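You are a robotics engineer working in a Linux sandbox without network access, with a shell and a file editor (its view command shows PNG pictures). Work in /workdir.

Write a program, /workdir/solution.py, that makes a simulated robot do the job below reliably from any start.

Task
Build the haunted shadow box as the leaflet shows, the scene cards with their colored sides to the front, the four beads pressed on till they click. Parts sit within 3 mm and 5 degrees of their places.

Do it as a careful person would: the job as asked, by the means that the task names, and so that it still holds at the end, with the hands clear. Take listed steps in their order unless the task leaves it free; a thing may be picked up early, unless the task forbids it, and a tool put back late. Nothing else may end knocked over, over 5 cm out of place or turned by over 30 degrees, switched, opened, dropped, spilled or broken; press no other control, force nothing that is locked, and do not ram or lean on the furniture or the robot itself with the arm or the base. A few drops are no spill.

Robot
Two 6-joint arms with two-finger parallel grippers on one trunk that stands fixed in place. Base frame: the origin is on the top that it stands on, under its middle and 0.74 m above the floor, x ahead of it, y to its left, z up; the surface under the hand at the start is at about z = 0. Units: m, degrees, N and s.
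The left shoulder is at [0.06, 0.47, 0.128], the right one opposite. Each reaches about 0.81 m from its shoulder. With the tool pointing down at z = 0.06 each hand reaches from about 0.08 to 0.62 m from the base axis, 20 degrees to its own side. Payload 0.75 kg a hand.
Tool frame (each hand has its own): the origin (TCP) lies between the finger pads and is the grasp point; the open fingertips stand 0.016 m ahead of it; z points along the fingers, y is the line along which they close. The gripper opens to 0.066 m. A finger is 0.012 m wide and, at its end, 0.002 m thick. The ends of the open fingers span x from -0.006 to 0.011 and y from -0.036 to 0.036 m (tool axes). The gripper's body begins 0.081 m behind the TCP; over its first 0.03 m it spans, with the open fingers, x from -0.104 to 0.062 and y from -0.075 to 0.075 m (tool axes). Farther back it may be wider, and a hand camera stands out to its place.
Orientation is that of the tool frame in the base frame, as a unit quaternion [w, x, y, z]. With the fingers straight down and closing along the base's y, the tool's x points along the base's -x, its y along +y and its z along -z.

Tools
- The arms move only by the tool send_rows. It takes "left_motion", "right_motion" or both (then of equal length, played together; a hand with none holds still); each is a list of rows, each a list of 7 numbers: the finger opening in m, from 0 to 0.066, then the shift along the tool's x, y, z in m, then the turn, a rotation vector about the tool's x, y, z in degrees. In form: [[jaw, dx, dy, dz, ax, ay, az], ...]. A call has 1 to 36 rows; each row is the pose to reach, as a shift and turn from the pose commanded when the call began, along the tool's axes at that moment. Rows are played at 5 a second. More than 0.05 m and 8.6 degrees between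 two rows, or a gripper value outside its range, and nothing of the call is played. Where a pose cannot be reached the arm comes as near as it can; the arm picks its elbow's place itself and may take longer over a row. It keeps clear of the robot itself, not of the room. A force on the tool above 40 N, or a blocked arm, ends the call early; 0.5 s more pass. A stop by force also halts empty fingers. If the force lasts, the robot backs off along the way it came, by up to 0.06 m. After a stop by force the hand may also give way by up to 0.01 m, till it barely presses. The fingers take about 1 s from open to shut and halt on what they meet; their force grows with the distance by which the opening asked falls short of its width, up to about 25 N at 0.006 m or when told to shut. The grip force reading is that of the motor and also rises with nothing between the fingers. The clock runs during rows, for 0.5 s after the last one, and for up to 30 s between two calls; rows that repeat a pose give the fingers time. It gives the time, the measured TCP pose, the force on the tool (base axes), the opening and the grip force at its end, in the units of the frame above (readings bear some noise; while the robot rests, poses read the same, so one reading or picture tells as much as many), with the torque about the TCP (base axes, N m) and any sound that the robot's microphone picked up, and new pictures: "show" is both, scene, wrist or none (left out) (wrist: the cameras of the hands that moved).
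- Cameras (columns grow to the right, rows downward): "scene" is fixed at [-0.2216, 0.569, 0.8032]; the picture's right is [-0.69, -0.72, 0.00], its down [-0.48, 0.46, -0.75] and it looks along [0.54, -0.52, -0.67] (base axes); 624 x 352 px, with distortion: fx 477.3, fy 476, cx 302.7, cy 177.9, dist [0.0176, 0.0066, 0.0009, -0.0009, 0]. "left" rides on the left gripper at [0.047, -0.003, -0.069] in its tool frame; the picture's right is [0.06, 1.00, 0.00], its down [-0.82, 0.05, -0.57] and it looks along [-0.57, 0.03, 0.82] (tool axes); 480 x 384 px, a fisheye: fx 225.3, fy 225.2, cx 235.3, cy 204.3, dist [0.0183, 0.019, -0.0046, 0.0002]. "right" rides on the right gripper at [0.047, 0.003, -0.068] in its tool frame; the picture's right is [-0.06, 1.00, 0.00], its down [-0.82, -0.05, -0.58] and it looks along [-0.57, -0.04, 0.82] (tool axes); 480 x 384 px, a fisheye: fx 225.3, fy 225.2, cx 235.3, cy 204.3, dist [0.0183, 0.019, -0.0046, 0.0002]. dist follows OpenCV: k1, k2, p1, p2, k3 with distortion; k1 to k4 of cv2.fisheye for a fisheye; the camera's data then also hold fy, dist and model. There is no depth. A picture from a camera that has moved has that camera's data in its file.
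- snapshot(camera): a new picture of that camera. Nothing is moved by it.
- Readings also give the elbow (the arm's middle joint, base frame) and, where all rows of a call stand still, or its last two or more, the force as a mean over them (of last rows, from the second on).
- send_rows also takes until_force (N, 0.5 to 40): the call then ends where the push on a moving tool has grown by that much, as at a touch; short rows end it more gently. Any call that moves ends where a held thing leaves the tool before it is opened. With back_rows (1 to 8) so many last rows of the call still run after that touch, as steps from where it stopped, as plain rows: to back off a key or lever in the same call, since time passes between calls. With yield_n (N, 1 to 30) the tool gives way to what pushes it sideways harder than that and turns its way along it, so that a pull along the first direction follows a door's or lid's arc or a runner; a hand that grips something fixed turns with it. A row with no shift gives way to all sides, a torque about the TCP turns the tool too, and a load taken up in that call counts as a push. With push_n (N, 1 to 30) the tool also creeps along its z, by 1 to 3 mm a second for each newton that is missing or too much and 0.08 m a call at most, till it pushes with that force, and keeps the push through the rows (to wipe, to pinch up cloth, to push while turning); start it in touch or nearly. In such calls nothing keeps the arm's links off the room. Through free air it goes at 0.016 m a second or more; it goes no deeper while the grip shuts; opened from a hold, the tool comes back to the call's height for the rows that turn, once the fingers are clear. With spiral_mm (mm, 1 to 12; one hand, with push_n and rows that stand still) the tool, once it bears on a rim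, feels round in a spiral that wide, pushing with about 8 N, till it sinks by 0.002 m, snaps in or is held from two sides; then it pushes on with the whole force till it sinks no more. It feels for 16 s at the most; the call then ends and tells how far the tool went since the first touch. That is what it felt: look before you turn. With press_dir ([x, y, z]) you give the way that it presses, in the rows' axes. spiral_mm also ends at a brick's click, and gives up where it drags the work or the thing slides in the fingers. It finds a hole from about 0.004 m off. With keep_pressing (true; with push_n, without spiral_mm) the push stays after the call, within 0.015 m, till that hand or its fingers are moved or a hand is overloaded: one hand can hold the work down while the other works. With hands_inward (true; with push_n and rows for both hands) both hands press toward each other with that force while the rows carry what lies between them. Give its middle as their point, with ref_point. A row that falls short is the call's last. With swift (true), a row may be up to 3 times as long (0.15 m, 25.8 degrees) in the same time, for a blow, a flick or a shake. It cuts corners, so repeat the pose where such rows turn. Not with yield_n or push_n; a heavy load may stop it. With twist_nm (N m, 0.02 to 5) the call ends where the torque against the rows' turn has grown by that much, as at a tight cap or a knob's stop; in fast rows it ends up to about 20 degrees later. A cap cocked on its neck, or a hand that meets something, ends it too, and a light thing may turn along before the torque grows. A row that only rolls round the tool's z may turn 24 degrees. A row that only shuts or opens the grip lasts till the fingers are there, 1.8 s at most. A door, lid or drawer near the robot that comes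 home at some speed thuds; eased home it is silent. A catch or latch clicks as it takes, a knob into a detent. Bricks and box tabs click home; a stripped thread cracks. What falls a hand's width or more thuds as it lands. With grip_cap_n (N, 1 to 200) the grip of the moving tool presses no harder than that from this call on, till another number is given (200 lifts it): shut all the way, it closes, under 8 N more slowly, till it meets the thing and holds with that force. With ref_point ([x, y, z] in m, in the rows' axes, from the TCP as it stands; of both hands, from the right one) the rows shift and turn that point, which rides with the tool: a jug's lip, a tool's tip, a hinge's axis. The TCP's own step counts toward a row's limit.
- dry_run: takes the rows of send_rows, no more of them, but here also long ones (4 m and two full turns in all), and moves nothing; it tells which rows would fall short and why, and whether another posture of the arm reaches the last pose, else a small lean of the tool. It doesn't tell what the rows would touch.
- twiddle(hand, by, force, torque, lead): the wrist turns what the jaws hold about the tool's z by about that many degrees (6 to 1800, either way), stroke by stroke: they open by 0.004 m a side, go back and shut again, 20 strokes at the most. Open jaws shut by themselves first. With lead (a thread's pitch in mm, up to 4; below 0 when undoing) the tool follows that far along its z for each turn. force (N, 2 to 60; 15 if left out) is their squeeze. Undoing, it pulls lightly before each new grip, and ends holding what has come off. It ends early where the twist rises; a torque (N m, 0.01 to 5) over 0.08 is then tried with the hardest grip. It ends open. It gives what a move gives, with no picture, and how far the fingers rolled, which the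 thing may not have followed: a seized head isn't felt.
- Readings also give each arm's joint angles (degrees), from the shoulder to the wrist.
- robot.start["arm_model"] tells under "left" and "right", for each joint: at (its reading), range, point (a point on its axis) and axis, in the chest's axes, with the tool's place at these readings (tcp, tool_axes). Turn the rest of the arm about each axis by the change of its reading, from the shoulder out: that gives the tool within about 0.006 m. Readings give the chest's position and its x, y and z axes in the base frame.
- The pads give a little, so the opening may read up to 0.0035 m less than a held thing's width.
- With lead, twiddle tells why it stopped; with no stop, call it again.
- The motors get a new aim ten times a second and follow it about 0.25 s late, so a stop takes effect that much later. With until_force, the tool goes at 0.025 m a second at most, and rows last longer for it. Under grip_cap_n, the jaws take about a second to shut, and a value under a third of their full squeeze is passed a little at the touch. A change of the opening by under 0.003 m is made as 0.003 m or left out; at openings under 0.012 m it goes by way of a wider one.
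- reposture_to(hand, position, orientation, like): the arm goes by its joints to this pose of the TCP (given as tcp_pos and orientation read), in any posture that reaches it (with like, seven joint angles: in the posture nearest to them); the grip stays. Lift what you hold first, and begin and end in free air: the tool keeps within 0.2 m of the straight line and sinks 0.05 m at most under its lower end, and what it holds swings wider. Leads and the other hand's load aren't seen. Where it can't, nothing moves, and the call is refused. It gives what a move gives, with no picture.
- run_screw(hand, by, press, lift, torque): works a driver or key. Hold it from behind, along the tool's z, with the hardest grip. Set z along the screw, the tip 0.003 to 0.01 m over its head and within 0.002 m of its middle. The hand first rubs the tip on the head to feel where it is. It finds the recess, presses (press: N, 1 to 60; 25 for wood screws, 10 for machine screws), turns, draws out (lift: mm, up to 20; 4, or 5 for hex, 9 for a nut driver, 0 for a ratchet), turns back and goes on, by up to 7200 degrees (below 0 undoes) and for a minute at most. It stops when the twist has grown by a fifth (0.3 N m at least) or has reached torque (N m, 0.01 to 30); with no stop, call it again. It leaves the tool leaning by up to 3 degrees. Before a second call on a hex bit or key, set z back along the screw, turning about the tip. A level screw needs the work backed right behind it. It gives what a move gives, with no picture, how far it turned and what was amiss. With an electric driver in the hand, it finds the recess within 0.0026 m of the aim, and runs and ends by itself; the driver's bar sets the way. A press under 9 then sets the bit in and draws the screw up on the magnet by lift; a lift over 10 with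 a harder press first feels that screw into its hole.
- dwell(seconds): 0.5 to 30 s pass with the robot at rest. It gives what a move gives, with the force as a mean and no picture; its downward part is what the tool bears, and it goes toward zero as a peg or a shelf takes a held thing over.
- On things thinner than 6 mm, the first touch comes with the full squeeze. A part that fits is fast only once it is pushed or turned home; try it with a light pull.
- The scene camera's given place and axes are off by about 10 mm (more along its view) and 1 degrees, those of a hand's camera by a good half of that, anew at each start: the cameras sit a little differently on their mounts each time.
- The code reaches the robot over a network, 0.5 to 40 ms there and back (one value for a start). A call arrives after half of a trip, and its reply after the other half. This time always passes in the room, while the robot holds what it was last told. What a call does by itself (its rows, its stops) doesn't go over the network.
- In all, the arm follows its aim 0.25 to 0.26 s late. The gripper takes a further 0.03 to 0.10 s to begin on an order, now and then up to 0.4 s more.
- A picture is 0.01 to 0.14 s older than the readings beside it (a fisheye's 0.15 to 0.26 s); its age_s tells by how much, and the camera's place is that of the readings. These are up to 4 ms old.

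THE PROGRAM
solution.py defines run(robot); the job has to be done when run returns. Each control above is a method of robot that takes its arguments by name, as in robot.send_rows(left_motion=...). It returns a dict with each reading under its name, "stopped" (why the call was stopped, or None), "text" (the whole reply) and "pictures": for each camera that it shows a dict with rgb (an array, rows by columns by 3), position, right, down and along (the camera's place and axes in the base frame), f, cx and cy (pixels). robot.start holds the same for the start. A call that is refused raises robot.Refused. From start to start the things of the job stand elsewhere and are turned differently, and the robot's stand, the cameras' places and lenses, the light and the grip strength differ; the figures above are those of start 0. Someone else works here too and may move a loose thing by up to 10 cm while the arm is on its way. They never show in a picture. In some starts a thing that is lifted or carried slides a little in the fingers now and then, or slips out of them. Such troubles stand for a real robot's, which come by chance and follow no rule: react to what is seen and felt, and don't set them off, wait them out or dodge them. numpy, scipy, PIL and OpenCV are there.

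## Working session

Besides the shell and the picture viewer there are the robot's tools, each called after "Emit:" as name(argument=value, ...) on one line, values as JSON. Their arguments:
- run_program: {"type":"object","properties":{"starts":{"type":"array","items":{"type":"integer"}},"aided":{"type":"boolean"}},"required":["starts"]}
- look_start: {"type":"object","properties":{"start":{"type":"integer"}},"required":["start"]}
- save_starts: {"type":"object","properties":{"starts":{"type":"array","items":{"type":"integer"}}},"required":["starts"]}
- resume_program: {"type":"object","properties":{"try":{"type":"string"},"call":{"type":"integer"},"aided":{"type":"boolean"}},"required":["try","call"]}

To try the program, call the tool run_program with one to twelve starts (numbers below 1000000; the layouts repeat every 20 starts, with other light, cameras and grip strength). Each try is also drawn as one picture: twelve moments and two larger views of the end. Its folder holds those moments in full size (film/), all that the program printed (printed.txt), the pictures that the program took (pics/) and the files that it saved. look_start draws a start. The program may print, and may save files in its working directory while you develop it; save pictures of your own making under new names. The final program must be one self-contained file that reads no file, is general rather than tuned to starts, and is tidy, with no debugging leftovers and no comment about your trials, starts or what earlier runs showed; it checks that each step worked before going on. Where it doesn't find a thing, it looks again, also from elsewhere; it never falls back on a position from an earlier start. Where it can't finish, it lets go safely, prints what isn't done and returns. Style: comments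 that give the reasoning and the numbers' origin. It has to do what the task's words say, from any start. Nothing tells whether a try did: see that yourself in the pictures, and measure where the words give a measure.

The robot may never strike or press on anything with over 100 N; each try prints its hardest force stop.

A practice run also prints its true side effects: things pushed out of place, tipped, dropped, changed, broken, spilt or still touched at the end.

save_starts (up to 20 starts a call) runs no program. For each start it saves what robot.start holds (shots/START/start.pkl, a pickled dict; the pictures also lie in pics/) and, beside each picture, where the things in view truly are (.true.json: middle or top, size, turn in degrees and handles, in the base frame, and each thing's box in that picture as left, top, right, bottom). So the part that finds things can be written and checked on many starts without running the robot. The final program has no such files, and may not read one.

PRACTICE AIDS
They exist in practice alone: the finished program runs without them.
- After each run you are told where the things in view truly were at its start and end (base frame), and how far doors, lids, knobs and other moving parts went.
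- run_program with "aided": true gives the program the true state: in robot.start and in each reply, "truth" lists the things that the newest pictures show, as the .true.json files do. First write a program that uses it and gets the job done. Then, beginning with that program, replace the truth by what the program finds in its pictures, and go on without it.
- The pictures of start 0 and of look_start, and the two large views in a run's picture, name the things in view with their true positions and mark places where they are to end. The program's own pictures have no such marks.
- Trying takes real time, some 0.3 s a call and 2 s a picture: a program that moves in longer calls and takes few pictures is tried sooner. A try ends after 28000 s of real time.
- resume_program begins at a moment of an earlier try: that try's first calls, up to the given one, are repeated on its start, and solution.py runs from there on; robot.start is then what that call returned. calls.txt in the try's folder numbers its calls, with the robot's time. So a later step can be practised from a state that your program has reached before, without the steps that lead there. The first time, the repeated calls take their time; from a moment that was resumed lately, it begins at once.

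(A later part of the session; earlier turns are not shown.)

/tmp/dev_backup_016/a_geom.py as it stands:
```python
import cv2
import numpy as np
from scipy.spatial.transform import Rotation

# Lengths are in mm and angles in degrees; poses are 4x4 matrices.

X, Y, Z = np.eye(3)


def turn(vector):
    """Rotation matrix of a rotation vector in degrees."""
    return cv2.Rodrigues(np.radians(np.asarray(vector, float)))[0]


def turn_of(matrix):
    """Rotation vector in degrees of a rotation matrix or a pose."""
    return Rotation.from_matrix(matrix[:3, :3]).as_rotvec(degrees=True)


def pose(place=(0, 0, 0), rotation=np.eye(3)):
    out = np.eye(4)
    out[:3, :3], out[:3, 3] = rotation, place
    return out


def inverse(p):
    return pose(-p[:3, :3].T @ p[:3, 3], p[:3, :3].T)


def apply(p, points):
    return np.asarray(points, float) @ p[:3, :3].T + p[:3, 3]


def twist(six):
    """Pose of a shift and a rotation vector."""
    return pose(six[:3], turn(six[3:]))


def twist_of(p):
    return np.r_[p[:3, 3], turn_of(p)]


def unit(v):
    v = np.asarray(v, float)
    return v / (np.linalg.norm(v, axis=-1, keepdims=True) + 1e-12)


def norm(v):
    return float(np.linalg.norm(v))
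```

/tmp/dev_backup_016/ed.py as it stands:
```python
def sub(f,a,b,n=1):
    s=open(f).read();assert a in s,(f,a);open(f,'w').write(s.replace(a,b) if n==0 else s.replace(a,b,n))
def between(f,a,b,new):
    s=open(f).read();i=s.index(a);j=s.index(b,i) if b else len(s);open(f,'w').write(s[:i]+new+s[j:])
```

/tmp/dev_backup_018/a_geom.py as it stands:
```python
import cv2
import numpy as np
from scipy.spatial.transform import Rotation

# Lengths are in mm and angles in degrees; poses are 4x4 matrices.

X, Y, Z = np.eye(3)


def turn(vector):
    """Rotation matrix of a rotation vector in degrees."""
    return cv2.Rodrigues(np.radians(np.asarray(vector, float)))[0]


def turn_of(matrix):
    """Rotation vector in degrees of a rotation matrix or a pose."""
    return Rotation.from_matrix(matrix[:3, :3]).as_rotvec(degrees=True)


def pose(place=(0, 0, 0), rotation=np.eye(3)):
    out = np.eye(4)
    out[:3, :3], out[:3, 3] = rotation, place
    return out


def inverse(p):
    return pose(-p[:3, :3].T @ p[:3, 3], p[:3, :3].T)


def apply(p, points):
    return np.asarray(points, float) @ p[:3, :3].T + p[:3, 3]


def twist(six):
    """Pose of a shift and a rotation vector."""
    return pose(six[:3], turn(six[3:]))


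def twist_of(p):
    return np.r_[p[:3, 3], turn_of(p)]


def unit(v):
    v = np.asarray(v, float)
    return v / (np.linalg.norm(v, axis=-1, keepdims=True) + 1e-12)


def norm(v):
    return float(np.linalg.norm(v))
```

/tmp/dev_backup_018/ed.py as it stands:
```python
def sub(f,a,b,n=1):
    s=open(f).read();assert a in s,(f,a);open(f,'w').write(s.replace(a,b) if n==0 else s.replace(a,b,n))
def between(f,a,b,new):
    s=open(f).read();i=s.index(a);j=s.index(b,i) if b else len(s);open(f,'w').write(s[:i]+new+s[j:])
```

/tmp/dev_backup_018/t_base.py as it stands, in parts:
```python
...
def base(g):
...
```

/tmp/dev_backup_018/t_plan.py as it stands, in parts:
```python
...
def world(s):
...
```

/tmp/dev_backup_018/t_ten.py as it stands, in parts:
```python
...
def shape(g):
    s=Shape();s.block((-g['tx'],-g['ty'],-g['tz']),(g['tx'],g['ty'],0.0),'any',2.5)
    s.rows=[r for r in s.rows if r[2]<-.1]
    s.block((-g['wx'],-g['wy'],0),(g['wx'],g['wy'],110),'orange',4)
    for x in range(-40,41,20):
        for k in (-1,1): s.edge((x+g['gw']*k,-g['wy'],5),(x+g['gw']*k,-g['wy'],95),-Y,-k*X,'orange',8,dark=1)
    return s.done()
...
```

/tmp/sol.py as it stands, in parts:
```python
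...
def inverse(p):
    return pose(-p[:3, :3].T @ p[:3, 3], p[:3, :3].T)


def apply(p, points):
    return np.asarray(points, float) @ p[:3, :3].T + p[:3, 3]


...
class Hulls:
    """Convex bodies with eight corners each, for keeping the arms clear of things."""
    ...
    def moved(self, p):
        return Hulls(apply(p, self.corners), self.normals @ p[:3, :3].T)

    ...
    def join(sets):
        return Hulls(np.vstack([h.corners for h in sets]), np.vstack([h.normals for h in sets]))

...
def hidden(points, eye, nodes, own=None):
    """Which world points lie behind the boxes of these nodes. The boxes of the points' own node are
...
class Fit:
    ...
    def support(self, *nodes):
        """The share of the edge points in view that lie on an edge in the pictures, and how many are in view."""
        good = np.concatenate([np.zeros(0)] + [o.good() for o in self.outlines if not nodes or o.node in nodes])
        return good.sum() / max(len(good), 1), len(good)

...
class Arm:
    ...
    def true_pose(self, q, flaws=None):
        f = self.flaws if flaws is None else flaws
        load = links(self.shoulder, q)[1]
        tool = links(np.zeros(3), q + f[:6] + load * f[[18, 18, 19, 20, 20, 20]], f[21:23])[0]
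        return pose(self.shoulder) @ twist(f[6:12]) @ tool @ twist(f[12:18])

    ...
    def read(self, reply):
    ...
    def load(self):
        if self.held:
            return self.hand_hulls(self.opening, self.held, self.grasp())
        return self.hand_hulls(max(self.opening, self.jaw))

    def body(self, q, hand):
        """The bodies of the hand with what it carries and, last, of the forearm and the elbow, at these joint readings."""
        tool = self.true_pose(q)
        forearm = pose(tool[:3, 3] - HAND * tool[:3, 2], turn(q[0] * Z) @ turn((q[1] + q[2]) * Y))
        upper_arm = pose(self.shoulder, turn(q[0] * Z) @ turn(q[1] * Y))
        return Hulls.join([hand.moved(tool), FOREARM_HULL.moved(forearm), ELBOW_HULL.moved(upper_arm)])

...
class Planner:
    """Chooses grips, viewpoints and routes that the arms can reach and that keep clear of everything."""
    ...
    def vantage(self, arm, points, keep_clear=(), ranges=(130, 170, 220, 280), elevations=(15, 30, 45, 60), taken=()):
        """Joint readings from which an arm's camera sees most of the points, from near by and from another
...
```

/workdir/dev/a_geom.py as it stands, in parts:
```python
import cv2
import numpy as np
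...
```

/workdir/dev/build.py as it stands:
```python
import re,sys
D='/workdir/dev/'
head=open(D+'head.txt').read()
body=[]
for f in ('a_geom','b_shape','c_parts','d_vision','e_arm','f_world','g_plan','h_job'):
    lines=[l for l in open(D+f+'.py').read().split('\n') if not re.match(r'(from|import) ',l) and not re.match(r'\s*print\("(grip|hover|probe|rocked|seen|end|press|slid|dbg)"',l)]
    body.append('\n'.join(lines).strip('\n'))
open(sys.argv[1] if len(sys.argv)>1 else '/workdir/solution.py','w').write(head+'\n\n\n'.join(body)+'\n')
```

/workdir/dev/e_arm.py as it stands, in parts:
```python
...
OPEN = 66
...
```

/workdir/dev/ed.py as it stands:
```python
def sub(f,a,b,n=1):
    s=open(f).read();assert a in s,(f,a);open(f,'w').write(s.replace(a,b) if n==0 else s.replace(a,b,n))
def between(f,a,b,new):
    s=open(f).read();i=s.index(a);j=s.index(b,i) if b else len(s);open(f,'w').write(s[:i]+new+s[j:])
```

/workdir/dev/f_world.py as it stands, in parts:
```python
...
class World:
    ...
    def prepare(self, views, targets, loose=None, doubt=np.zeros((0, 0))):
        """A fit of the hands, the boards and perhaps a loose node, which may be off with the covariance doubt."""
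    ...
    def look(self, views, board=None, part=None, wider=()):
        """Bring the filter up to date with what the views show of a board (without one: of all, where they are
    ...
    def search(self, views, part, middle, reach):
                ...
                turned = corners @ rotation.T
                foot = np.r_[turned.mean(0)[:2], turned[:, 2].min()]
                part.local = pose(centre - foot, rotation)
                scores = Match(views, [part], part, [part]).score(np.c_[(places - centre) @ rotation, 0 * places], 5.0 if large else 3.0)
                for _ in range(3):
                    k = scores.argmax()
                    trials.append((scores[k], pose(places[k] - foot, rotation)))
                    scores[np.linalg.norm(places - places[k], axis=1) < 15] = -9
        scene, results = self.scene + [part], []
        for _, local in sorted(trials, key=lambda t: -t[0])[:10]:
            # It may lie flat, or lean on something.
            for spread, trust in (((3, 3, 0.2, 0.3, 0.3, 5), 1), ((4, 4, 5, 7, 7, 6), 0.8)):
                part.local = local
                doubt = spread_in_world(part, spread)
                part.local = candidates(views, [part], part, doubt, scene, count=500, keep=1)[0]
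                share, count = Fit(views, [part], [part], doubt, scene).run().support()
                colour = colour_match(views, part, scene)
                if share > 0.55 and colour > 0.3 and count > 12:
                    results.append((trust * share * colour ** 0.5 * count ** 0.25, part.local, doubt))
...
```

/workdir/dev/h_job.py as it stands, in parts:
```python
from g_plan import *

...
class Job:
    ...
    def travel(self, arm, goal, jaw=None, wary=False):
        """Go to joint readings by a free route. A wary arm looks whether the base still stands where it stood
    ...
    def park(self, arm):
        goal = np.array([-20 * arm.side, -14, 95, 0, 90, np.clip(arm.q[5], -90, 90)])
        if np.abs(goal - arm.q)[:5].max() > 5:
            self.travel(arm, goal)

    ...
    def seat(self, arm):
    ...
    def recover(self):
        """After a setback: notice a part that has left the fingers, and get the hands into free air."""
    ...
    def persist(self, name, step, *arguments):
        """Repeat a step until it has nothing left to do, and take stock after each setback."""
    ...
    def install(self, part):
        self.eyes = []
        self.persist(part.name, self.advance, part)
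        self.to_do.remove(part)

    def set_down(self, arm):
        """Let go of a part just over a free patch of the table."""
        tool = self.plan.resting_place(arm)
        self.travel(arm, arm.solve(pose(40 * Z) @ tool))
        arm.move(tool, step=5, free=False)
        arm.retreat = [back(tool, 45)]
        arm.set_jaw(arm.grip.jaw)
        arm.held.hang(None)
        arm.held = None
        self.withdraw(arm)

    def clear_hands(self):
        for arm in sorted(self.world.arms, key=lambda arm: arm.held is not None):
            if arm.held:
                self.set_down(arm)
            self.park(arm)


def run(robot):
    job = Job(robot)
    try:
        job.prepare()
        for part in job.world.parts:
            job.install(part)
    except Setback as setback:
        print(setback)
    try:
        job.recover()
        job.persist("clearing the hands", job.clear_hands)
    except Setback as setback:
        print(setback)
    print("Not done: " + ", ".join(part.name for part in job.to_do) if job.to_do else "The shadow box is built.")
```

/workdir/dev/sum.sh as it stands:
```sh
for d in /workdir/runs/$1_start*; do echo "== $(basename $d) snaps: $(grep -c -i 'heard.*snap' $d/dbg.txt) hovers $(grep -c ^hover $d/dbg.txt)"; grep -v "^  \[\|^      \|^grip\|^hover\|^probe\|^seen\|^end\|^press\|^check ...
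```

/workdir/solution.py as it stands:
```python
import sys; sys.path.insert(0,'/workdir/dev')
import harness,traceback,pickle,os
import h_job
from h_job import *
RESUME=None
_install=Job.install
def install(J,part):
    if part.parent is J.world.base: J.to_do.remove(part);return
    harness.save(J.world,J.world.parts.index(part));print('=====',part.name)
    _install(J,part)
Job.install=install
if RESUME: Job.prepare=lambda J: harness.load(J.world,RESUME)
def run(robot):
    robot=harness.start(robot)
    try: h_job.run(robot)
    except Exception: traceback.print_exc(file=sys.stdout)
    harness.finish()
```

```bash
cd /workdir/dev; python3 - <<'E'
from ed import *
sub('h_job.py','''    def set_down(self, arm):''','''    def inspect(self):
        """Look the finished box over from well away, from the front and from behind, since later work may have
        disturbed a bead or a figure. The hands stay there."""
        w = self.world
        near = Hulls(box((-165, -160, 0), (165, 160, 240))).moved(w.base.local)
        for arm, parts in ((w.right, w.candles + w.beads), (w.left, w.figures + w.beads)):
            points = np.vstack([apply(part.world(), [(0, 0, 19), (0, 0, 25)]) for part in parts])
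            goal = self.plan.vantage(arm, points, [near, arm.other.body(arm.other.q, arm.other.load())], ranges=(280, 320, 360))
            self.park(arm) if goal is None else self.travel(arm, goal, OPEN)
        fit = self.look(w.arms, w.base)
        self.to_do = [part for part in w.beads + w.figures if fit.support(part)[1] >= 20 and fit.support(part)[0] < 0.3]
        for part in list(self.to_do):
            part.lost = True
            self.install(part)

    def set_down(self, arm):''')
between('h_job.py','    def clear_hands(self):','def run(robot):','''    def let_go(self):
        for arm in sorted(self.world.arms, key=lambda arm: arm.held is not None):
            if arm.held:
                self.set_down(arm)
            self.park(arm)

    def build(self):
        self.prepare()
        for part in self.world.parts:
            self.install(part)
        self.persist("inspection", self.inspect)


''')
s=open('h_job.py').read()
s=s[:s.index('def run(robot):')]+'''def run(robot):
    job = Job(robot)
    try:
        job.build()
    except Setback as setback:
        print(setback)
        with suppress(Setback):
            job.recover()
            job.persist("letting go", job.let_go)
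    print("Not done: " + ", ".join(part.name for part in job.to_do) if job.to_do else "The shadow box is built.")
'''
s=s.replace('from g_plan import *','from contextlib import suppress\nfrom g_plan import *')
open('h_job.py','w').write(s)
sub('head.txt','import cv2','from contextlib import suppress\n\nimport cv2')
sub('f_world.py','''        scene, results = self.scene + [part], []
        for _, local in sorted(trials, key=lambda t: -t[0])[:10]:
''','''        scene, results = self.scene + [part], []
        for local in [self.base.local @ part.seat] + [local for _, local in sorted(trials, key=lambda t: -t[0])[:10]]:
''')
E
cat > t_insp.py <<'E'
from t_plan import *
for s in eval(sys.argv[1]):
    w=world(s);P=Planner(w)
    for part in w.parts: part.parent,part.local=w.base,part.seat.copy()
    near = Hulls(box((-165, -160, 0), (165, 160, 240))).moved(w.base.local)
    for arm, parts in ((w.right, w.candles + w.beads), (w.left, w.figures + w.beads)):
        points = np.vstack([apply(part.world(), [(0, 0, 19), (0, 0, 25)]) for part in parts])
        goal = P.vantage(arm, points, [near, arm.other.body(arm.other.q, arm.other.load())], ranges=(280, 320, 360))
        if goal is None: print(s,arm.name,None);continue
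        arm.q=goal;arm.tool.local=arm.true_pose(goal);eye=arm.camera.world()[:3,3]
        print(s,arm.name,apply(inverse(w.base.local),eye),hidden(points,eye,w.boards+w.parts).astype(int))
E
OMP_NUM_THREADS=1 python3 t_insp.py "[0,2,4,13,18]"
```

```text
0 right [ -52.  -116.1  358.5] [1 1 1 1 0 0 0 0 0 0 0 0]
0 left [-46.5 139.2 361.1] [1 1 1 1 1 1 1 0 0 0 0 0 0 0 0 0]
2 right [   4.4 -138.3  358.5] [1 1 1 1 0 0 0 0 0 0 0 0]
2 left [-10.  138.3 361.1] [1 1 1 1 1 1 1 0 0 0 0 0 0 0 0 0]
4 right [ -65.5 -105.7  358.5] [1 1 1 1 0 0 0 0 0 0 0 0]
4 left [-151.9   72.1  361.1] [1 1 1 1 1 1 1 0 0 0 0 0 0 0 0 0]
13 right [   9.3 -139.   358.5] [1 1 1 1 0 0 0 0 0 0 0 0]
13 left [-108.1  117.4  361.1] [1 1 1 1 1 1 1 0 0 0 0 0 0 0 0 0]
18 right [ -52.  -116.1  358.5] [1 1 1 1 0 0 0 0 0 0 0 0]
18 left [-46.5 139.2 361.1] [1 1 1 1 1 1 1 0 0 0 0 0 0 0 0 0]
```

```bash
cd /workdir/dev; python3 - <<'E'
from ed import *
for f in ('h_job.py','t_insp.py'):
    sub(f,'((w.right, w.candles + w.beads), (w.left, w.figures + w.beads))','((w.right, w.candles), (w.left, w.figures))')
    sub(f,'[(0, 0, 19), (0, 0, 25)]) for part in parts]','part.shape.marks[:, :3]) for part in parts]')
    sub(f,'ranges=(280, 320, 360))','(240, 280, 320), (30, 45))')
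E
OMP_NUM_THREADS=1 python3 t_insp.py "[0,2,4,13,18]"
```

```text
0 right None
0 left None
2 right None
2 left None
4 right None
4 left None
13 right None
13 left None
18 right None
18 left None
```

```bash
cd /workdir/dev; python3 - <<'E'
from ed import *
for f in ('h_job.py','t_insp.py'):
    sub(f,'for arm, parts in ((w.right, w.candles), (w.left, w.figures)):','for arm, x in ((w.right, 90), (w.left, -90)):')
    sub(f,'points = np.vstack([apply(part.world(), part.shape.marks[:, :3]) for part in parts])','points = apply(w.base.local, [(x, y, 55) for y in range(-60, 61, 20)])')
E
OMP_NUM_THREADS=1 python3 t_insp.py "[0,2,4,13,18,15,19]"
```

```text
0 right [  23.  -268.9  215. ] [0 0 0 0 0 1 1]
0 left [-287.5   13.8  253. ] [0 0 0 0 0 0 0]
2 right [ 142.9 -272.   215. ] [0 0 0 0 0 0 0]
2 left [-278.4  152.6  195. ] [0 0 0 0 0 0 0]
4 right [  85.2 -277.1  215. ] [0 0 0 0 0 0 0]
4 left [-284.4   37.8  253. ] [0 0 0 0 0 0 0]
13 right [ 152.3 -270.   215. ] [0 0 0 0 0 0 0]
13 left [-283.7  145.9  195. ] [0 0 0 0 0 0 0]
18 right [ 119.  -275.6  215. ] [0 0 0 0 0 0 0]
18 left [-270.9   80.5  253. ] [0 0 0 0 0 0 0]
15 right [  32.4 -271.1  215. ] [0 0 0 0 0 0 1]
15 left [-273.6   74.2  253. ] [0 0 0 0 0 0 0]
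19 right [ 128.6 -274.4  215. ] [0 0 0 0 0 0 0]
19 left [-32.4 271.1 215. ] [1 0 0 0 0 0 0]
```

```bash
cd /workdir; python3 dev/build.py; wc -l solution.py; python3 -c "import solution"; grep -n "print(" solution.py; rm -rf __pycache__
```

```text
2075 solution.py
2012:                print(f"{name}: {setback}")
2071:        print(setback)
2075:    print("Not done: " + ", ".join(part.name for part in job.to_do) if job.to_do else "The shadow box is built.")
```

Emit:
run_program(starts=[32,33,34,35,36,37,38,39,40,41,42,43])

```text
start 32: the program ran to its end; ended at 880 s after 566 calls; force stops 0; side effects: none; picture: runs/020_start32/film.png
truly, at the start (base frame, m): shadow box base middle [0.343, -0.045, 0.073], turned -102.0 degrees; grooved wall middle [0.311, 0.33, 0.067], turned -90.0 degrees; grooved wall middle [0.435, 0.33, 0.067], turned -90.0 degrees; white scene card middle [0.421, 0.195, 0.059], turned -90.0 degrees; green scene card middle [0.281, 0.195, 0.059], turned -90.0 degrees; black scene card middle [0.465, 0.195, 0.059], turned -90.0 degrees; purple scene card middle [0.373, 0.195, 0.059], turned -90.0 degrees; blue scene card middle [0.327, 0.195, 0.059], turned -90.0 degrees; battery candle middle [0.398, -0.427, 0.041], turned -90.0 degrees; battery candle middle [0.466, -0.427, 0.041], turned -90.0 degrees; shadow box roof middle [0.424, -0.291, 0.032], turned -90.0 degrees; ghost figure middle [0.326, -0.352, 0.032], turned -90.0 degrees; pumpkin figure middle [0.326, -0.226, 0.03], turned -90.0 degrees; cat figure middle [0.326, -0.289, 0.034], turned -90.0 degrees; bat figure middle [0.326, -0.42, 0.027], turned -90.0 degrees; cap bead middle [0.275, -0.235, 0.028], turned 90.0 degrees
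truly, at the end (base frame, m): shadow box base middle [0.343, -0.045, 0.073], turned -102.0 degrees; grooved wall middle [0.327, -0.124, 0.07], turned 78.0 degrees; grooved wall middle [0.36, 0.033, 0.07], turned -102.0 degrees; white scene card middle [0.305, -0.036, 0.076], turned -102.0 degrees; green scene card middle [0.325, -0.04, 0.076], turned -102.0 degrees; black scene card middle [0.344, -0.045, 0.076], turned -102.0 degrees; purple scene card middle [0.363, -0.048, 0.076], turned -102.0 degrees; blue scene card middle [0.383, -0.052, 0.076], turned -102.0 degrees; battery candle middle [0.428, -0.03, 0.03], turned 158.0 degrees; battery candle middle [0.414, -0.093, 0.03], turned 169.0 degrees; shadow box roof middle [0.343, -0.046, 0.146], turned -102.0 degrees; ghost figure middle [0.271, 0.023, 0.035], turned -101.0 degrees; pumpkin figure middle [0.26, -0.027, 0.033], turned -101.0 degrees; cat figure middle [0.249, -0.079, 0.037], turned -102.0 degrees; bat figure middle [0.343, -0.046, 0.166], turned -102.0 degrees; cap bead middle [0.418, 0.021, 0.146], turned -21.0 degrees
The shadow box is built.

start 33: the program ran to its end; ended at 952 s after 612 calls; force stops 0; side effects: none; picture: runs/020_start33/film.png
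truly, at the start (base frame, m): shadow box base middle [0.287, -0.034, 0.073], turned -93.0 degrees; grooved wall middle [0.267, 0.339, 0.067], turned -90.0 degrees; grooved wall middle [0.391, 0.338, 0.067], turned -90.0 degrees; white scene card middle [0.376, 0.203, 0.059], turned -90.0 degrees; green scene card middle [0.236, 0.204, 0.059], turned -90.0 degrees; black scene card middle [0.42, 0.203, 0.059], turned -90.0 degrees; purple scene card middle [0.328, 0.204, 0.059], turned -90.0 degrees; blue scene card middle [0.282, 0.204, 0.059], turned -90.0 degrees; battery candle middle [0.332, -0.41, 0.041], turned -95.0 degrees; battery candle middle [0.4, -0.416, 0.041], turned -95.0 degrees; shadow box roof middle [0.37, -0.277, 0.032], turned -95.0 degrees; ghost figure middle [0.267, -0.329, 0.032], turned -95.0 degrees; pumpkin figure middle [0.278, -0.204, 0.03], turned -95.0 degrees; cat figure middle [0.272, -0.266, 0.034], turned -95.0 degrees; bat figure middle [0.261, -0.397, 0.027], turned -95.0 degrees; cap bead middle [0.227, -0.208, 0.028], turned 85.0 degrees
truly, at the end (base frame, m): shadow box base middle [0.287, -0.034, 0.073], turned -93.0 degrees; grooved wall middle [0.283, -0.113, 0.07], turned 87.0 degrees; grooved wall middle [0.292, 0.046, 0.07], turned -93.0 degrees; white scene card middle [0.247, -0.031, 0.076], turned -93.0 degrees; green scene card middle [0.267, -0.033, 0.076], turned -94.0 degrees; black scene card middle [0.288, -0.034, 0.076], turned -93.0 degrees; purple scene card middle [0.308, -0.034, 0.076], turned -93.0 degrees; blue scene card middle [0.327, -0.035, 0.076], turned -93.0 degrees; battery candle middle [0.369, -0.007, 0.03], turned 166.0 degrees; battery candle middle [0.363, -0.07, 0.03], turned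 -63.0 degrees; shadow box roof middle [0.288, -0.033, 0.146], turned -93.0 degrees; ghost figure middle [0.205, 0.022, 0.035], turned -93.0 degrees; pumpkin figure middle [0.203, -0.029, 0.033], turned -93.0 degrees; cat figure middle [0.199, -0.081, 0.037], turned -92.0 degrees; bat figure middle [0.288, -0.033, 0.166], turned -94.0 degrees; cap bead middle [0.352, 0.043, 0.146], turned -32.0 degrees
The shadow box is built.

start 34: the program ran to its end; ended at 899 s after 585 calls; force stops 0; side effects: none; picture: runs/020_start34/film.png
truly, at the start (base frame, m): shadow box base middle [0.31, -0.041, 0.073], turned -77.0 degrees; grooved wall middle [0.261, 0.33, 0.067], turned -90.0 degrees; grooved wall middle [0.385, 0.33, 0.067], turned -90.0 degrees; white scene card middle [0.371, 0.195, 0.059], turned -90.0 degrees; green scene card middle [0.231, 0.195, 0.059], turned -90.0 degrees; black scene card middle [0.415, 0.195, 0.059], turned -90.0 degrees; purple scene card middle [0.323, 0.195, 0.059], turned -90.0 degrees; blue scene card middle [0.277, 0.195, 0.059], turned -90.0 degrees; battery candle middle [0.349, -0.441, 0.041], turned -91.0 degrees; battery candle middle [0.417, -0.442, 0.041], turned -91.0 degrees; shadow box roof middle [0.378, -0.306, 0.032], turned -91.0 degrees; ghost figure middle [0.279, -0.365, 0.032], turned -91.0 degrees; pumpkin figure middle [0.281, -0.239, 0.03], turned -91.0 degrees; cat figure middle [0.28, -0.302, 0.034], turned -91.0 degrees; bat figure middle [0.278, -0.433, 0.027], turned -91.0 degrees; cap bead middle [0.23, -0.247, 0.028], turned 89.0 degrees
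truly, at the end (base frame, m): shadow box base middle [0.31, -0.041, 0.073], turned -77.0 degrees; grooved wall middle [0.328, -0.119, 0.07], turned 103.0 degrees; grooved wall middle [0.292, 0.037, 0.07], turned -77.0 degrees; white scene card middle [0.271, -0.05, 0.076], turned -77.0 degrees; green scene card middle [0.29, -0.045, 0.076], turned -77.0 degrees; black scene card middle [0.31, -0.041, 0.076], turned -77.0 degrees; purple scene card middle [0.329, -0.036, 0.076], turned -77.0 degrees; blue scene card middle [0.349, -0.031, 0.076], turned -77.0 degrees; battery candle middle [0.379, 0.007, 0.03], turned 138.0 degrees; battery candle middle [0.393, -0.056, 0.03], turned -31.0 degrees; shadow box roof middle [0.311, -0.041, 0.146], turned -77.0 degrees; ghost figure middle [0.216, -0.009, 0.035], turned -77.0 degrees; pumpkin figure middle [0.227, -0.06, 0.033], turned -77.0 degrees; cat figure middle [0.239, -0.111, 0.037], turned -77.0 degrees; bat figure middle [0.31, -0.041, 0.166], turned -77.0 degrees; cap bead middle [0.351, 0.05, 0.146], turned -15.0 degrees
bead: the bead has slid in the fingers
The shadow box is built.

start 35: the program ran to its end; ended at 887 s after 542 calls; force stops 0; side effects: none; picture: runs/020_start35/film.png
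truly, at the start (base frame, m): shadow box base middle [0.323, -0.018, 0.073], turned -88.0 degrees; grooved wall middle [0.261, 0.34, 0.067], turned -87.0 degrees; grooved wall middle [0.385, 0.345, 0.067], turned -87.0 degrees; white scene card middle [0.377, 0.21, 0.059], turned -87.0 degrees; green scene card middle [0.237, 0.204, 0.059], turned -87.0 degrees; black scene card middle [0.421, 0.212, 0.059], turned -87.0 degrees; purple scene card middle [0.329, 0.208, 0.059], turned -87.0 degrees; blue scene card middle [0.283, 0.206, 0.059], turned -87.0 degrees; battery candle middle [0.346, -0.421, 0.041], turned -91.0 degrees; battery candle middle [0.414, -0.423, 0.041], turned -91.0 degrees; shadow box roof middle [0.375, -0.286, 0.032], turned -91.0 degrees; ghost figure middle [0.276, -0.345, 0.032], turned -91.0 degrees; pumpkin figure middle [0.278, -0.219, 0.03], turned -91.0 degrees; cat figure middle [0.277, -0.282, 0.034], turned -91.0 degrees; bat figure middle [0.274, -0.413, 0.027], turned -91.0 degrees; cap bead middle [0.227, -0.227, 0.028], turned 89.0 degrees
truly, at the end (base frame, m): shadow box base middle [0.322, -0.019, 0.073], turned -88.0 degrees; grooved wall middle [0.325, -0.099, 0.07], turned 92.0 degrees; grooved wall middle [0.32, 0.061, 0.07], turned -88.0 degrees; white scene card middle [0.283, -0.021, 0.076], turned -88.0 degrees; green scene card middle [0.303, -0.019, 0.076], turned -88.0 degrees; black scene card middle [0.322, -0.019, 0.076], turned -88.0 degrees; purple scene card middle [0.342, -0.017, 0.076], turned -88.0 degrees; blue scene card middle [0.362, -0.017, 0.076], turned -88.0 degrees; battery candle middle [0.399, 0.015, 0.03], turned -167.0 degrees; battery candle middle [0.401, -0.05, 0.03], turned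 -60.0 degrees; shadow box roof middle [0.322, -0.019, 0.146], turned -88.0 degrees; ghost figure middle [0.235, 0.03, 0.035], turned -88.0 degrees; pumpkin figure middle [0.238, -0.022, 0.033], turned -88.0 degrees; cat figure middle [0.315, -0.209, 0.032], turned 88.0 degrees; bat figure middle [0.274, -0.413, 0.027], turned -91.0 degrees; cap bead middle [0.38, 0.063, 0.146], turned 171.0 degrees
cat: the right arm stopped in row 7 (right hand): the held thing left the tool; the commanded pose is now the measured one
cat: the cat cannot be found
cat: there is no way to take the cat
cat: there is no way to take the cat
cat: there is no way to take the cat
cat: there is no way to take the cat
cat: there is no way to take the cat
cat: there is no way to take the cat
cat: there is no way to take the cat
cat: there is no way to take the cat
cat: there is no way to take the cat
cat: there is no way to take the cat
cat: there is no way to take the cat
cat: there is no way to take the cat
cat: there is no way to take the cat
cat: there is no way to take the cat
cat: there is no way to take the cat
cat: there is no way to take the cat
cat: given up
Not done: cat, bat

start 36: the program ran to its end; ended at 1055 s after 681 calls; force stops 0; side effects: none; picture: runs/020_start36/film.png
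truly, at the start (base frame, m): shadow box base middle [0.31, -0.041, 0.073], turned -89.0 degrees; grooved wall middle [0.261, 0.33, 0.067], turned -90.0 degrees; grooved wall middle [0.385, 0.33, 0.067], turned -90.0 degrees; white scene card middle [0.371, 0.195, 0.059], turned -90.0 degrees; green scene card middle [0.231, 0.195, 0.059], turned -90.0 degrees; black scene card middle [0.415, 0.195, 0.059], turned -90.0 degrees; purple scene card middle [0.323, 0.195, 0.059], turned -90.0 degrees; blue scene card middle [0.277, 0.195, 0.059], turned -90.0 degrees; battery candle middle [0.328, -0.393, 0.041], turned -90.0 degrees; battery candle middle [0.396, -0.393, 0.041], turned -90.0 degrees; shadow box roof middle [0.355, -0.257, 0.032], turned -90.0 degrees; ghost figure middle [0.256, -0.318, 0.032], turned -90.0 degrees; pumpkin figure middle [0.257, -0.192, 0.03], turned -90.0 degrees; cat figure middle [0.257, -0.255, 0.034], turned -90.0 degrees; bat figure middle [0.256, -0.386, 0.027], turned -90.0 degrees; cap bead middle [0.206, -0.2, 0.028], turned 90.0 degrees
truly, at the end (base frame, m): shadow box base middle [0.31, -0.04, 0.073], turned -89.0 degrees; grooved wall middle [0.311, -0.121, 0.07], turned 91.0 degrees; grooved wall middle [0.309, 0.039, 0.07], turned -89.0 degrees; white scene card middle [0.27, -0.041, 0.076], turned -89.0 degrees; green scene card middle [0.29, -0.041, 0.076], turned -89.0 degrees; black scene card middle [0.31, -0.04, 0.076], turned -89.0 degrees; purple scene card middle [0.33, -0.04, 0.076], turned -89.0 degrees; blue scene card middle [0.35, -0.04, 0.076], turned -89.0 degrees; battery candle middle [0.388, -0.007, 0.03], turned 170.0 degrees; battery candle middle [0.389, -0.071, 0.03], turned -60.0 degrees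; shadow box roof middle [0.31, -0.041, 0.146], turned -89.0 degrees; ghost figure middle [0.224, 0.01, 0.035], turned -88.0 degrees; pumpkin figure middle [0.225, -0.041, 0.033], turned -89.0 degrees; cat figure middle [0.225, -0.094, 0.037], turned -89.0 degrees; bat figure middle [0.31, -0.041, 0.166], turned -89.0 degrees; cap bead middle [0.369, 0.04, 0.146], turned -172.0 degrees
bead: the bead has caught on the way in
bead: the fingers missed the bead
bead: the bead is not where it was
The shadow box is built.

start 37: the program ran to its end; ended at 1030 s after 665 calls; force stops 0; side effects: none; picture: runs/020_start37/film.png
truly, at the start (base frame, m): shadow box base middle [0.333, -0.021, 0.073], turned -84.0 degrees; grooved wall middle [0.261, 0.33, 0.067], turned -90.0 degrees; grooved wall middle [0.385, 0.33, 0.067], turned -90.0 degrees; white scene card middle [0.371, 0.195, 0.059], turned -90.0 degrees; green scene card middle [0.231, 0.195, 0.059], turned -90.0 degrees; black scene card middle [0.415, 0.195, 0.059], turned -90.0 degrees; purple scene card middle [0.323, 0.195, 0.059], turned -90.0 degrees; blue scene card middle [0.277, 0.195, 0.059], turned -90.0 degrees; battery candle middle [0.343, -0.407, 0.041], turned -94.0 degrees; battery candle middle [0.411, -0.413, 0.041], turned -94.0 degrees; shadow box roof middle [0.379, -0.274, 0.032], turned -94.0 degrees; ghost figure middle [0.277, -0.328, 0.032], turned -94.0 degrees; pumpkin figure middle [0.287, -0.202, 0.03], turned -94.0 degrees; cat figure middle [0.282, -0.264, 0.034], turned -94.0 degrees; bat figure middle [0.272, -0.395, 0.027], turned -94.0 degrees; cap bead middle [0.235, -0.207, 0.028], turned 86.0 degrees
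truly, at the end (base frame, m): shadow box base middle [0.333, -0.022, 0.073], turned -84.0 degrees; grooved wall middle [0.341, -0.101, 0.07], turned 96.0 degrees; grooved wall middle [0.325, 0.058, 0.07], turned -84.0 degrees; white scene card middle [0.293, -0.026, 0.076], turned -84.0 degrees; green scene card middle [0.313, -0.024, 0.076], turned -84.0 degrees; black scene card middle [0.333, -0.021, 0.076], turned -84.0 degrees; purple scene card middle [0.353, -0.019, 0.076], turned -84.0 degrees; blue scene card middle [0.372, -0.017, 0.076], turned -84.0 degrees; battery candle middle [0.409, 0.018, 0.03], turned 75.0 degrees; battery candle middle [0.413, -0.045, 0.03], turned -55.0 degrees; shadow box roof middle [0.333, -0.021, 0.146], turned -84.0 degrees; ghost figure middle [0.243, 0.022, 0.035], turned -84.0 degrees; pumpkin figure middle [0.248, -0.03, 0.033], turned -84.0 degrees; cat figure middle [0.254, -0.082, 0.037], turned -84.0 degrees; bat figure middle [0.333, -0.021, 0.166], turned -84.0 degrees; cap bead middle [0.385, 0.064, 0.146], turned -4.0 degrees
roof: the roof has slid in the fingers
bead: the bead has caught on the way in
bead: the bead has slid in the fingers
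bead: the bead has slid in the fingers
bead: the bead has caught on the way in
bead: the bead has slid in the fingers
pumpkin: the pumpkin has slid in the fingers
The shadow box is built.

start 38: the program ran to its end; ended at 967 s after 616 calls; force stops 0; side effects: none; picture: runs/020_start38/film.png
truly, at the start (base frame, m): shadow box base middle [0.37, -0.064, 0.073], turned -86.0 degrees; grooved wall middle [0.31, 0.333, 0.067], turned -87.0 degrees; grooved wall middle [0.434, 0.339, 0.067], turned -87.0 degrees; white scene card middle [0.427, 0.204, 0.059], turned -87.0 degrees; green scene card middle [0.287, 0.196, 0.059], turned -87.0 degrees; black scene card middle [0.471, 0.206, 0.059], turned -87.0 degrees; purple scene card middle [0.379, 0.201, 0.059], turned -87.0 degrees; blue scene card middle [0.333, 0.199, 0.059], turned -87.0 degrees; battery candle middle [0.405, -0.428, 0.041], turned -86.0 degrees; battery candle middle [0.473, -0.424, 0.041], turned -86.0 degrees; shadow box roof middle [0.423, -0.291, 0.032], turned -86.0 degrees; ghost figure middle [0.329, -0.358, 0.032], turned -86.0 degrees; pumpkin figure middle [0.321, -0.232, 0.03], turned -86.0 degrees; cat figure middle [0.325, -0.295, 0.034], turned -86.0 degrees; bat figure middle [0.333, -0.426, 0.027], turned -86.0 degrees; cap bead middle [0.27, -0.244, 0.028], turned 94.0 degrees
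truly, at the end (base frame, m): shadow box base middle [0.37, -0.064, 0.073], turned -86.0 degrees; grooved wall middle [0.376, -0.144, 0.07], turned 94.0 degrees; grooved wall middle [0.364, 0.016, 0.07], turned -86.0 degrees; white scene card middle [0.33, -0.067, 0.076], turned -86.0 degrees; green scene card middle [0.35, -0.066, 0.076], turned -86.0 degrees; black scene card middle [0.37, -0.065, 0.076], turned -86.0 degrees; purple scene card middle [0.39, -0.062, 0.076], turned -85.0 degrees; blue scene card middle [0.409, -0.06, 0.076], turned -86.0 degrees; battery candle middle [0.446, -0.027, 0.03], turned 174.0 degrees; battery candle middle [0.45, -0.09, 0.03], turned -155.0 degrees; shadow box roof middle [0.37, -0.064, 0.146], turned -85.0 degrees; ghost figure middle [0.281, -0.019, 0.035], turned -85.0 degrees; pumpkin figure middle [0.285, -0.07, 0.033], turned -85.0 degrees; cat figure middle [0.289, -0.123, 0.037], turned -85.0 degrees; bat figure middle [0.37, -0.064, 0.166], turned -85.0 degrees; cap bead middle [0.423, 0.021, 0.146], turned 174.0 degrees
ghost: the ghost has slid in the fingers
The shadow box is built.

start 39: the program ran to its end; ended at 1044 s after 697 calls; force stops 0; side effects: none; picture: runs/020_start39/film.png
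truly, at the start (base frame, m): shadow box base middle [0.297, -0.06, 0.073], turned -88.0 degrees; grooved wall middle [0.261, 0.33, 0.067], turned -90.0 degrees; grooved wall middle [0.385, 0.33, 0.067], turned -90.0 degrees; white scene card middle [0.371, 0.195, 0.059], turned -90.0 degrees; green scene card middle [0.231, 0.195, 0.059], turned -90.0 degrees; black scene card middle [0.415, 0.195, 0.059], turned -90.0 degrees; purple scene card middle [0.323, 0.195, 0.059], turned -90.0 degrees; blue scene card middle [0.277, 0.195, 0.059], turned -90.0 degrees; battery candle middle [0.35, -0.419, 0.041], turned -85.0 degrees; battery candle middle [0.418, -0.414, 0.041], turned -85.0 degrees; shadow box roof middle [0.365, -0.281, 0.032], turned -85.0 degrees; ghost figure middle [0.272, -0.35, 0.032], turned -85.0 degrees; pumpkin figure middle [0.262, -0.224, 0.03], turned -85.0 degrees; cat figure middle [0.267, -0.287, 0.034], turned -85.0 degrees; bat figure middle [0.277, -0.418, 0.027], turned -85.0 degrees; cap bead middle [0.212, -0.237, 0.028], turned 95.0 degrees
truly, at the end (base frame, m): shadow box base middle [0.297, -0.06, 0.073], turned -88.0 degrees; grooved wall middle [0.3, -0.14, 0.07], turned 92.0 degrees; grooved wall middle [0.295, 0.02, 0.07], turned -88.0 degrees; white scene card middle [0.258, -0.061, 0.076], turned -88.0 degrees; green scene card middle [0.277, -0.06, 0.076], turned -88.0 degrees; black scene card middle [0.297, -0.059, 0.076], turned -88.0 degrees; purple scene card middle [0.318, -0.059, 0.076], turned -88.0 degrees; blue scene card middle [0.337, -0.058, 0.076], turned -88.0 degrees; battery candle middle [0.375, -0.025, 0.03], turned -128.0 degrees; battery candle middle [0.377, -0.09, 0.03], turned -58.0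 degrees; shadow box roof middle [0.298, -0.06, 0.146], turned -88.0 degrees; ghost figure middle [0.211, -0.011, 0.035], turned -89.0 degrees; pumpkin figure middle [0.212, -0.062, 0.033], turned -88.0 degrees; cat figure middle [0.214, -0.114, 0.037], turned -88.0 degrees; bat figure middle [0.298, -0.06, 0.166], turned -88.0 degrees; cap bead middle [0.355, 0.022, 0.146], turned -108.0 degrees
ghost: the ghost has caught on the way in
ghost: the ghost does not go in
ghost: the ghost has slid in the fingers
The shadow box is built.

start 40: the program ran to its end; ended at 565 s after 372 calls; force stops 0; side effects: none; picture: runs/020_start40/film.png
truly, at the start (base frame, m): shadow box base middle [0.336, -0.047, 0.073], turned -86.0 degrees; grooved wall middle [0.261, 0.33, 0.067], turned -90.0 degrees; grooved wall middle [0.385, 0.33, 0.067], turned -90.0 degrees; white scene card middle [0.371, 0.195, 0.059], turned -90.0 degrees; green scene card middle [0.231, 0.195, 0.059], turned -90.0 degrees; black scene card middle [0.415, 0.195, 0.059], turned -90.0 degrees; purple scene card middle [0.323, 0.195, 0.059], turned -90.0 degrees; blue scene card middle [0.277, 0.195, 0.059], turned -90.0 degrees; battery candle middle [0.364, -0.415, 0.041], turned -82.0 degrees; battery candle middle [0.432, -0.406, 0.041], turned -82.0 degrees; shadow box roof middle [0.372, -0.277, 0.032], turned -82.0 degrees; ghost figure middle [0.283, -0.351, 0.032], turned -82.0 degrees; pumpkin figure middle [0.266, -0.226, 0.03], turned -82.0 degrees; cat figure middle [0.275, -0.288, 0.034], turned -82.0 degrees; bat figure middle [0.292, -0.418, 0.027], turned -82.0 degrees; cap bead middle [0.217, -0.242, 0.028], turned 98.0 degrees
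truly, at the end (base frame, m): shadow box base middle [0.336, -0.047, 0.073], turned -86.0 degrees; grooved wall middle [0.342, -0.127, 0.07], turned 94.0 degrees; grooved wall middle [0.331, 0.033, 0.07], turned -86.0 degrees; white scene card middle [0.297, -0.049, 0.076], turned -86.0 degrees; green scene card middle [0.317, -0.049, 0.076], turned -86.0 degrees; black scene card middle [0.336, -0.047, 0.076], turned -86.0 degrees; purple scene card middle [0.356, -0.045, 0.076], turned -86.0 degrees; shadow box roof middle [0.337, -0.047, 0.146], turned -87.0 degrees; ghost figure middle [0.283, -0.351, 0.032], turned -82.0 degrees; pumpkin figure middle [0.266, -0.226, 0.03], turned -82.0 degrees; cat figure middle [0.275, -0.288, 0.034], turned -82.0 degrees; bat figure middle [0.292, -0.418, 0.027], turned -82.0 degrees; cap bead middle [0.128, -0.123, 0.009], turned 136.0 degrees; cap bead middle [0.225, -0.301, 0.028], turned 98.0 degrees; cap bead middle [0.233, -0.361, 0.028], turned 98.0 degrees; cap bead middle [0.241, -0.42, 0.028], turned 98.0 degrees
bead: the bead has caught on the way in
bead: the bead cannot be seated as it is held
bead: the bead cannot be seated as it is held
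bead: the bead cannot be seated as it is held
bead: the bead cannot be seated as it is held
bead: the bead cannot be seated as it is held
bead: the bead cannot be seated as it is held
bead: the bead cannot be seated as it is held
bead: the bead cannot be seated as it is held
bead: the bead cannot be seated as it is held
bead: the bead cannot be seated as it is held
bead: the bead cannot be seated as it is held
bead: the bead cannot be seated as it is held
bead: the bead cannot be seated as it is held
bead: the bead cannot be seated as it is held
bead: the bead cannot be seated as it is held
bead: the bead cannot be seated as it is held
bead: the bead cannot be seated as it is held
bead: the bead cannot be seated as it is held
bead: given up
Not done: bead, bead, bead, bead, pumpkin, ghost, cat, bat

start 41: the program ran to its end; ended at 987 s after 657 calls; force stops 0; side effects: none; picture: runs/020_start41/film.png
truly, at the start (base frame, m): shadow box base middle [0.34, -0.027, 0.073], turned -97.0 degrees; grooved wall middle [0.24, 0.332, 0.067], turned -82.0 degrees; grooved wall middle [0.363, 0.349, 0.067], turned -82.0 degrees; white scene card middle [0.368, 0.214, 0.059], turned -82.0 degrees; green scene card middle [0.229, 0.194, 0.059], turned -82.0 degrees; black scene card middle [0.412, 0.22, 0.059], turned -82.0 degrees; purple scene card middle [0.321, 0.207, 0.059], turned -82.0 degrees; blue scene card middle [0.275, 0.2, 0.059], turned -82.0 degrees; battery candle middle [0.364, -0.426, 0.041], turned -82.0 degrees; battery candle middle [0.431, -0.416, 0.041], turned -82.0 degrees; shadow box roof middle [0.37, -0.287, 0.032], turned -82.0 degrees; ghost figure middle [0.282, -0.362, 0.032], turned -82.0 degrees; pumpkin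 figure middle [0.264, -0.237, 0.03], turned -82.0 degrees; cat figure middle [0.273, -0.299, 0.034], turned -82.0 degrees; bat figure middle [0.291, -0.429, 0.027], turned -82.0 degrees; cap bead middle [0.215, -0.253, 0.028], turned 98.0 degrees
truly, at the end (base frame, m): shadow box base middle [0.34, -0.027, 0.073], turned -97.0 degrees; grooved wall middle [0.331, -0.107, 0.07], turned 83.0 degrees; grooved wall middle [0.35, 0.052, 0.07], turned -97.0 degrees; white scene card middle [0.301, -0.022, 0.076], turned -97.0 degrees; green scene card middle [0.321, -0.024, 0.076], turned -97.0 degrees; black scene card middle [0.341, -0.026, 0.076], turned -97.0 degrees; purple scene card middle [0.36, -0.029, 0.076], turned -97.0 degrees; blue scene card middle [0.38, -0.031, 0.076], turned -96.0 degrees; battery candle middle [0.424, -0.005, 0.03], turned 163.0 degrees; battery candle middle [0.415, -0.069, 0.03], turned 23.0 degrees; shadow box roof middle [0.341, -0.027, 0.146], turned -97.0 degrees; ghost figure middle [0.262, 0.034, 0.035], turned -96.0 degrees; pumpkin figure middle [0.256, -0.017, 0.033], turned -96.0 degrees; cat figure middle [0.25, -0.069, 0.037], turned -96.0 degrees; bat figure middle [0.341, -0.027, 0.166], turned -97.0 degrees; cap bead middle [0.409, 0.045, 0.146], turned -17.0 degrees
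cat: the cat does not go in
cat: the cat has slid in the fingers
The shadow box is built.

start 42: the program ran to its end; ended at 898 s after 575 calls; force stops 0; side effects: none; picture: runs/020_start42/film.png
truly, at the start (base frame, m): shadow box base middle [0.289, -0.036, 0.073], turned -91.0 degrees; grooved wall middle [0.261, 0.345, 0.067], turned -90.0 degrees; grooved wall middle [0.385, 0.345, 0.067], turned -90.0 degrees; white scene card middle [0.371, 0.21, 0.059], turned -90.0 degrees; green scene card middle [0.231, 0.21, 0.059], turned -90.0 degrees; black scene card middle [0.415, 0.21, 0.059], turned -90.0 degrees; purple scene card middle [0.323, 0.21, 0.059], turned -90.0 degrees; blue scene card middle [0.277, 0.21, 0.059], turned -90.0 degrees; battery candle middle [0.335, -0.422, 0.041], turned -91.0 degrees; battery candle middle [0.403, -0.424, 0.041], turned -91.0 degrees; shadow box roof middle [0.364, -0.287, 0.032], turned -91.0 degrees; ghost figure middle [0.265, -0.346, 0.032], turned -91.0 degrees; pumpkin figure middle [0.268, -0.22, 0.03], turned -91.0 degrees; cat figure middle [0.266, -0.283, 0.034], turned -91.0 degrees; bat figure middle [0.263, -0.413, 0.027], turned -91.0 degrees; cap bead middle [0.217, -0.227, 0.028], turned 89.0 degrees
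truly, at the end (base frame, m): shadow box base middle [0.289, -0.036, 0.073], turned -91.0 degrees; grooved wall middle [0.288, -0.116, 0.07], turned 90.0 degrees; grooved wall middle [0.29, 0.044, 0.07], turned -91.0 degrees; white scene card middle [0.249, -0.035, 0.076], turned -91.0 degrees; green scene card middle [0.268, -0.036, 0.076], turned -91.0 degrees; black scene card middle [0.289, -0.036, 0.076], turned -91.0 degrees; blue scene card middle [0.328, -0.036, 0.076], turned -91.0 degrees; battery candle middle [0.369, -0.005, 0.03], turned 168.0 degrees; battery candle middle [0.366, -0.07, 0.03], turned -61.0 degrees; shadow box roof middle [0.289, -0.035, 0.146], turned -91.0 degrees; ghost figure middle [0.204, 0.017, 0.035], turned -90.0 degrees; pumpkin figure middle [0.204, -0.035, 0.033], turned -91.0 degrees; cat figure middle [0.203, -0.087, 0.037], turned -92.0 degrees; bat figure middle [0.289, -0.035, 0.166], turned -91.0 degrees; cap bead middle [0.35, 0.043, 0.146], turned -51.0 degrees; cap bead middle [0.347, -0.117, 0.146], turned -31.0 degrees
The shadow box is built.

start 43: the program ran to its end; ended at 984 s after 630 calls; force stops 0; side effects: none; picture: runs/020_start43/film.png
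truly, at the start (base frame, m): shadow box base middle [0.292, -0.031, 0.073], turned -82.0 degrees; grooved wall middle [0.261, 0.33, 0.067], turned -90.0 degrees; grooved wall middle [0.385, 0.33, 0.067], turned -90.0 degrees; white scene card middle [0.371, 0.195, 0.059], turned -90.0 degrees; green scene card middle [0.231, 0.195, 0.059], turned -90.0 degrees; black scene card middle [0.415, 0.195, 0.059], turned -90.0 degrees; purple scene card middle [0.323, 0.195, 0.059], turned -90.0 degrees; blue scene card middle [0.277, 0.195, 0.059], turned -90.0 degrees; battery candle middle [0.337, -0.4, 0.041], turned -93.0 degrees; battery candle middle [0.404, -0.403, 0.041], turned -93.0 degrees; shadow box roof middle [0.369, -0.265, 0.032], turned -93.0 degrees; ghost figure middle [0.268, -0.322, 0.032], turned -93.0 degrees; pumpkin figure middle [0.274, -0.195, 0.03], turned -93.0 degrees; cat figure middle [0.271, -0.258, 0.034], turned -93.0 degrees; bat figure middle [0.265, -0.389, 0.027], turned -93.0 degrees; cap bead middle [0.223, -0.202, 0.028], turned 87.0 degrees
truly, at the end (base frame, m): shadow box base middle [0.292, -0.031, 0.073], turned -82.0 degrees; grooved wall middle [0.302, -0.11, 0.07], turned 98.0 degrees; grooved wall middle [0.281, 0.048, 0.07], turned -82.0 degrees; white scene card middle [0.251, -0.036, 0.076], turned -83.0 degrees; green scene card middle [0.272, -0.033, 0.076], turned -82.0 degrees; blue scene card middle [0.331, -0.026, 0.076], turned -82.0 degrees; battery candle middle [0.365, 0.011, 0.03], turned 177.0 degrees; battery candle middle [0.373, -0.053, 0.03], turned -52.0 degrees; shadow box roof middle [0.292, -0.031, 0.146], turned -82.0 degrees; ghost figure middle [0.2, 0.009, 0.035], turned -82.0 degrees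; pumpkin figure middle [0.208, -0.042, 0.033], turned -82.0 degrees; cat figure middle [0.214, -0.094, 0.037], turned -82.0 degrees; bat figure middle [0.292, -0.031, 0.166], turned -82.0 degrees; cap bead middle [0.341, 0.056, 0.146], turned -2.0 degrees; cap bead middle [0.362, -0.103, 0.146], turned -63.0 degrees; cap bead middle [0.222, 0.04, 0.146], turned -92.0 degrees
bead: the bead has slid in the fingers
bead: the bead has caught on the way in
bead: the bead has caught on the way in
The shadow box is built.
```

```bash
cd /workdir; ls runs/020_start35/pics | tail -45 | grep png | tr '\n' ' '; grep -n "left the tool" runs/020_start35/calls.txt | cut -c1-250; sed -n 495,512p runs/020_start35/calls.txt | cut -c1-150
```

```text
521_right.png 525_left.png 526_right.png 529_right.png 536_right.png 539_left.png 540_right.png 546_left.png 547_right.png 554_left.png 555_right.png 559_left.png 560_right.png 562_right.png 574_right.png 577_right.png 579_right.png 581_right.png 583_right.png 586_right.png 588_right.png 590_right.png 592_right.png 495 796.4 s send_rows
496 796.4 s snapshot
497 796.5 s snapshot
498 797.9 s send_rows
499 798.8 s send_rows
500 799.7 s send_rows
501 800.6 s send_rows
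502 802.2 s send_rows
503 803.3 s send_rows
504 803.4 s snapshot
505 803.4 s snapshot
506 804.7 s send_rows
507 805.9 s send_rows
508 808.0 s send_rows
509 808.0 s snapshot
510 808.1 s snapshot
511 812.8 s send_rows
512 812.9 s snapshot
```

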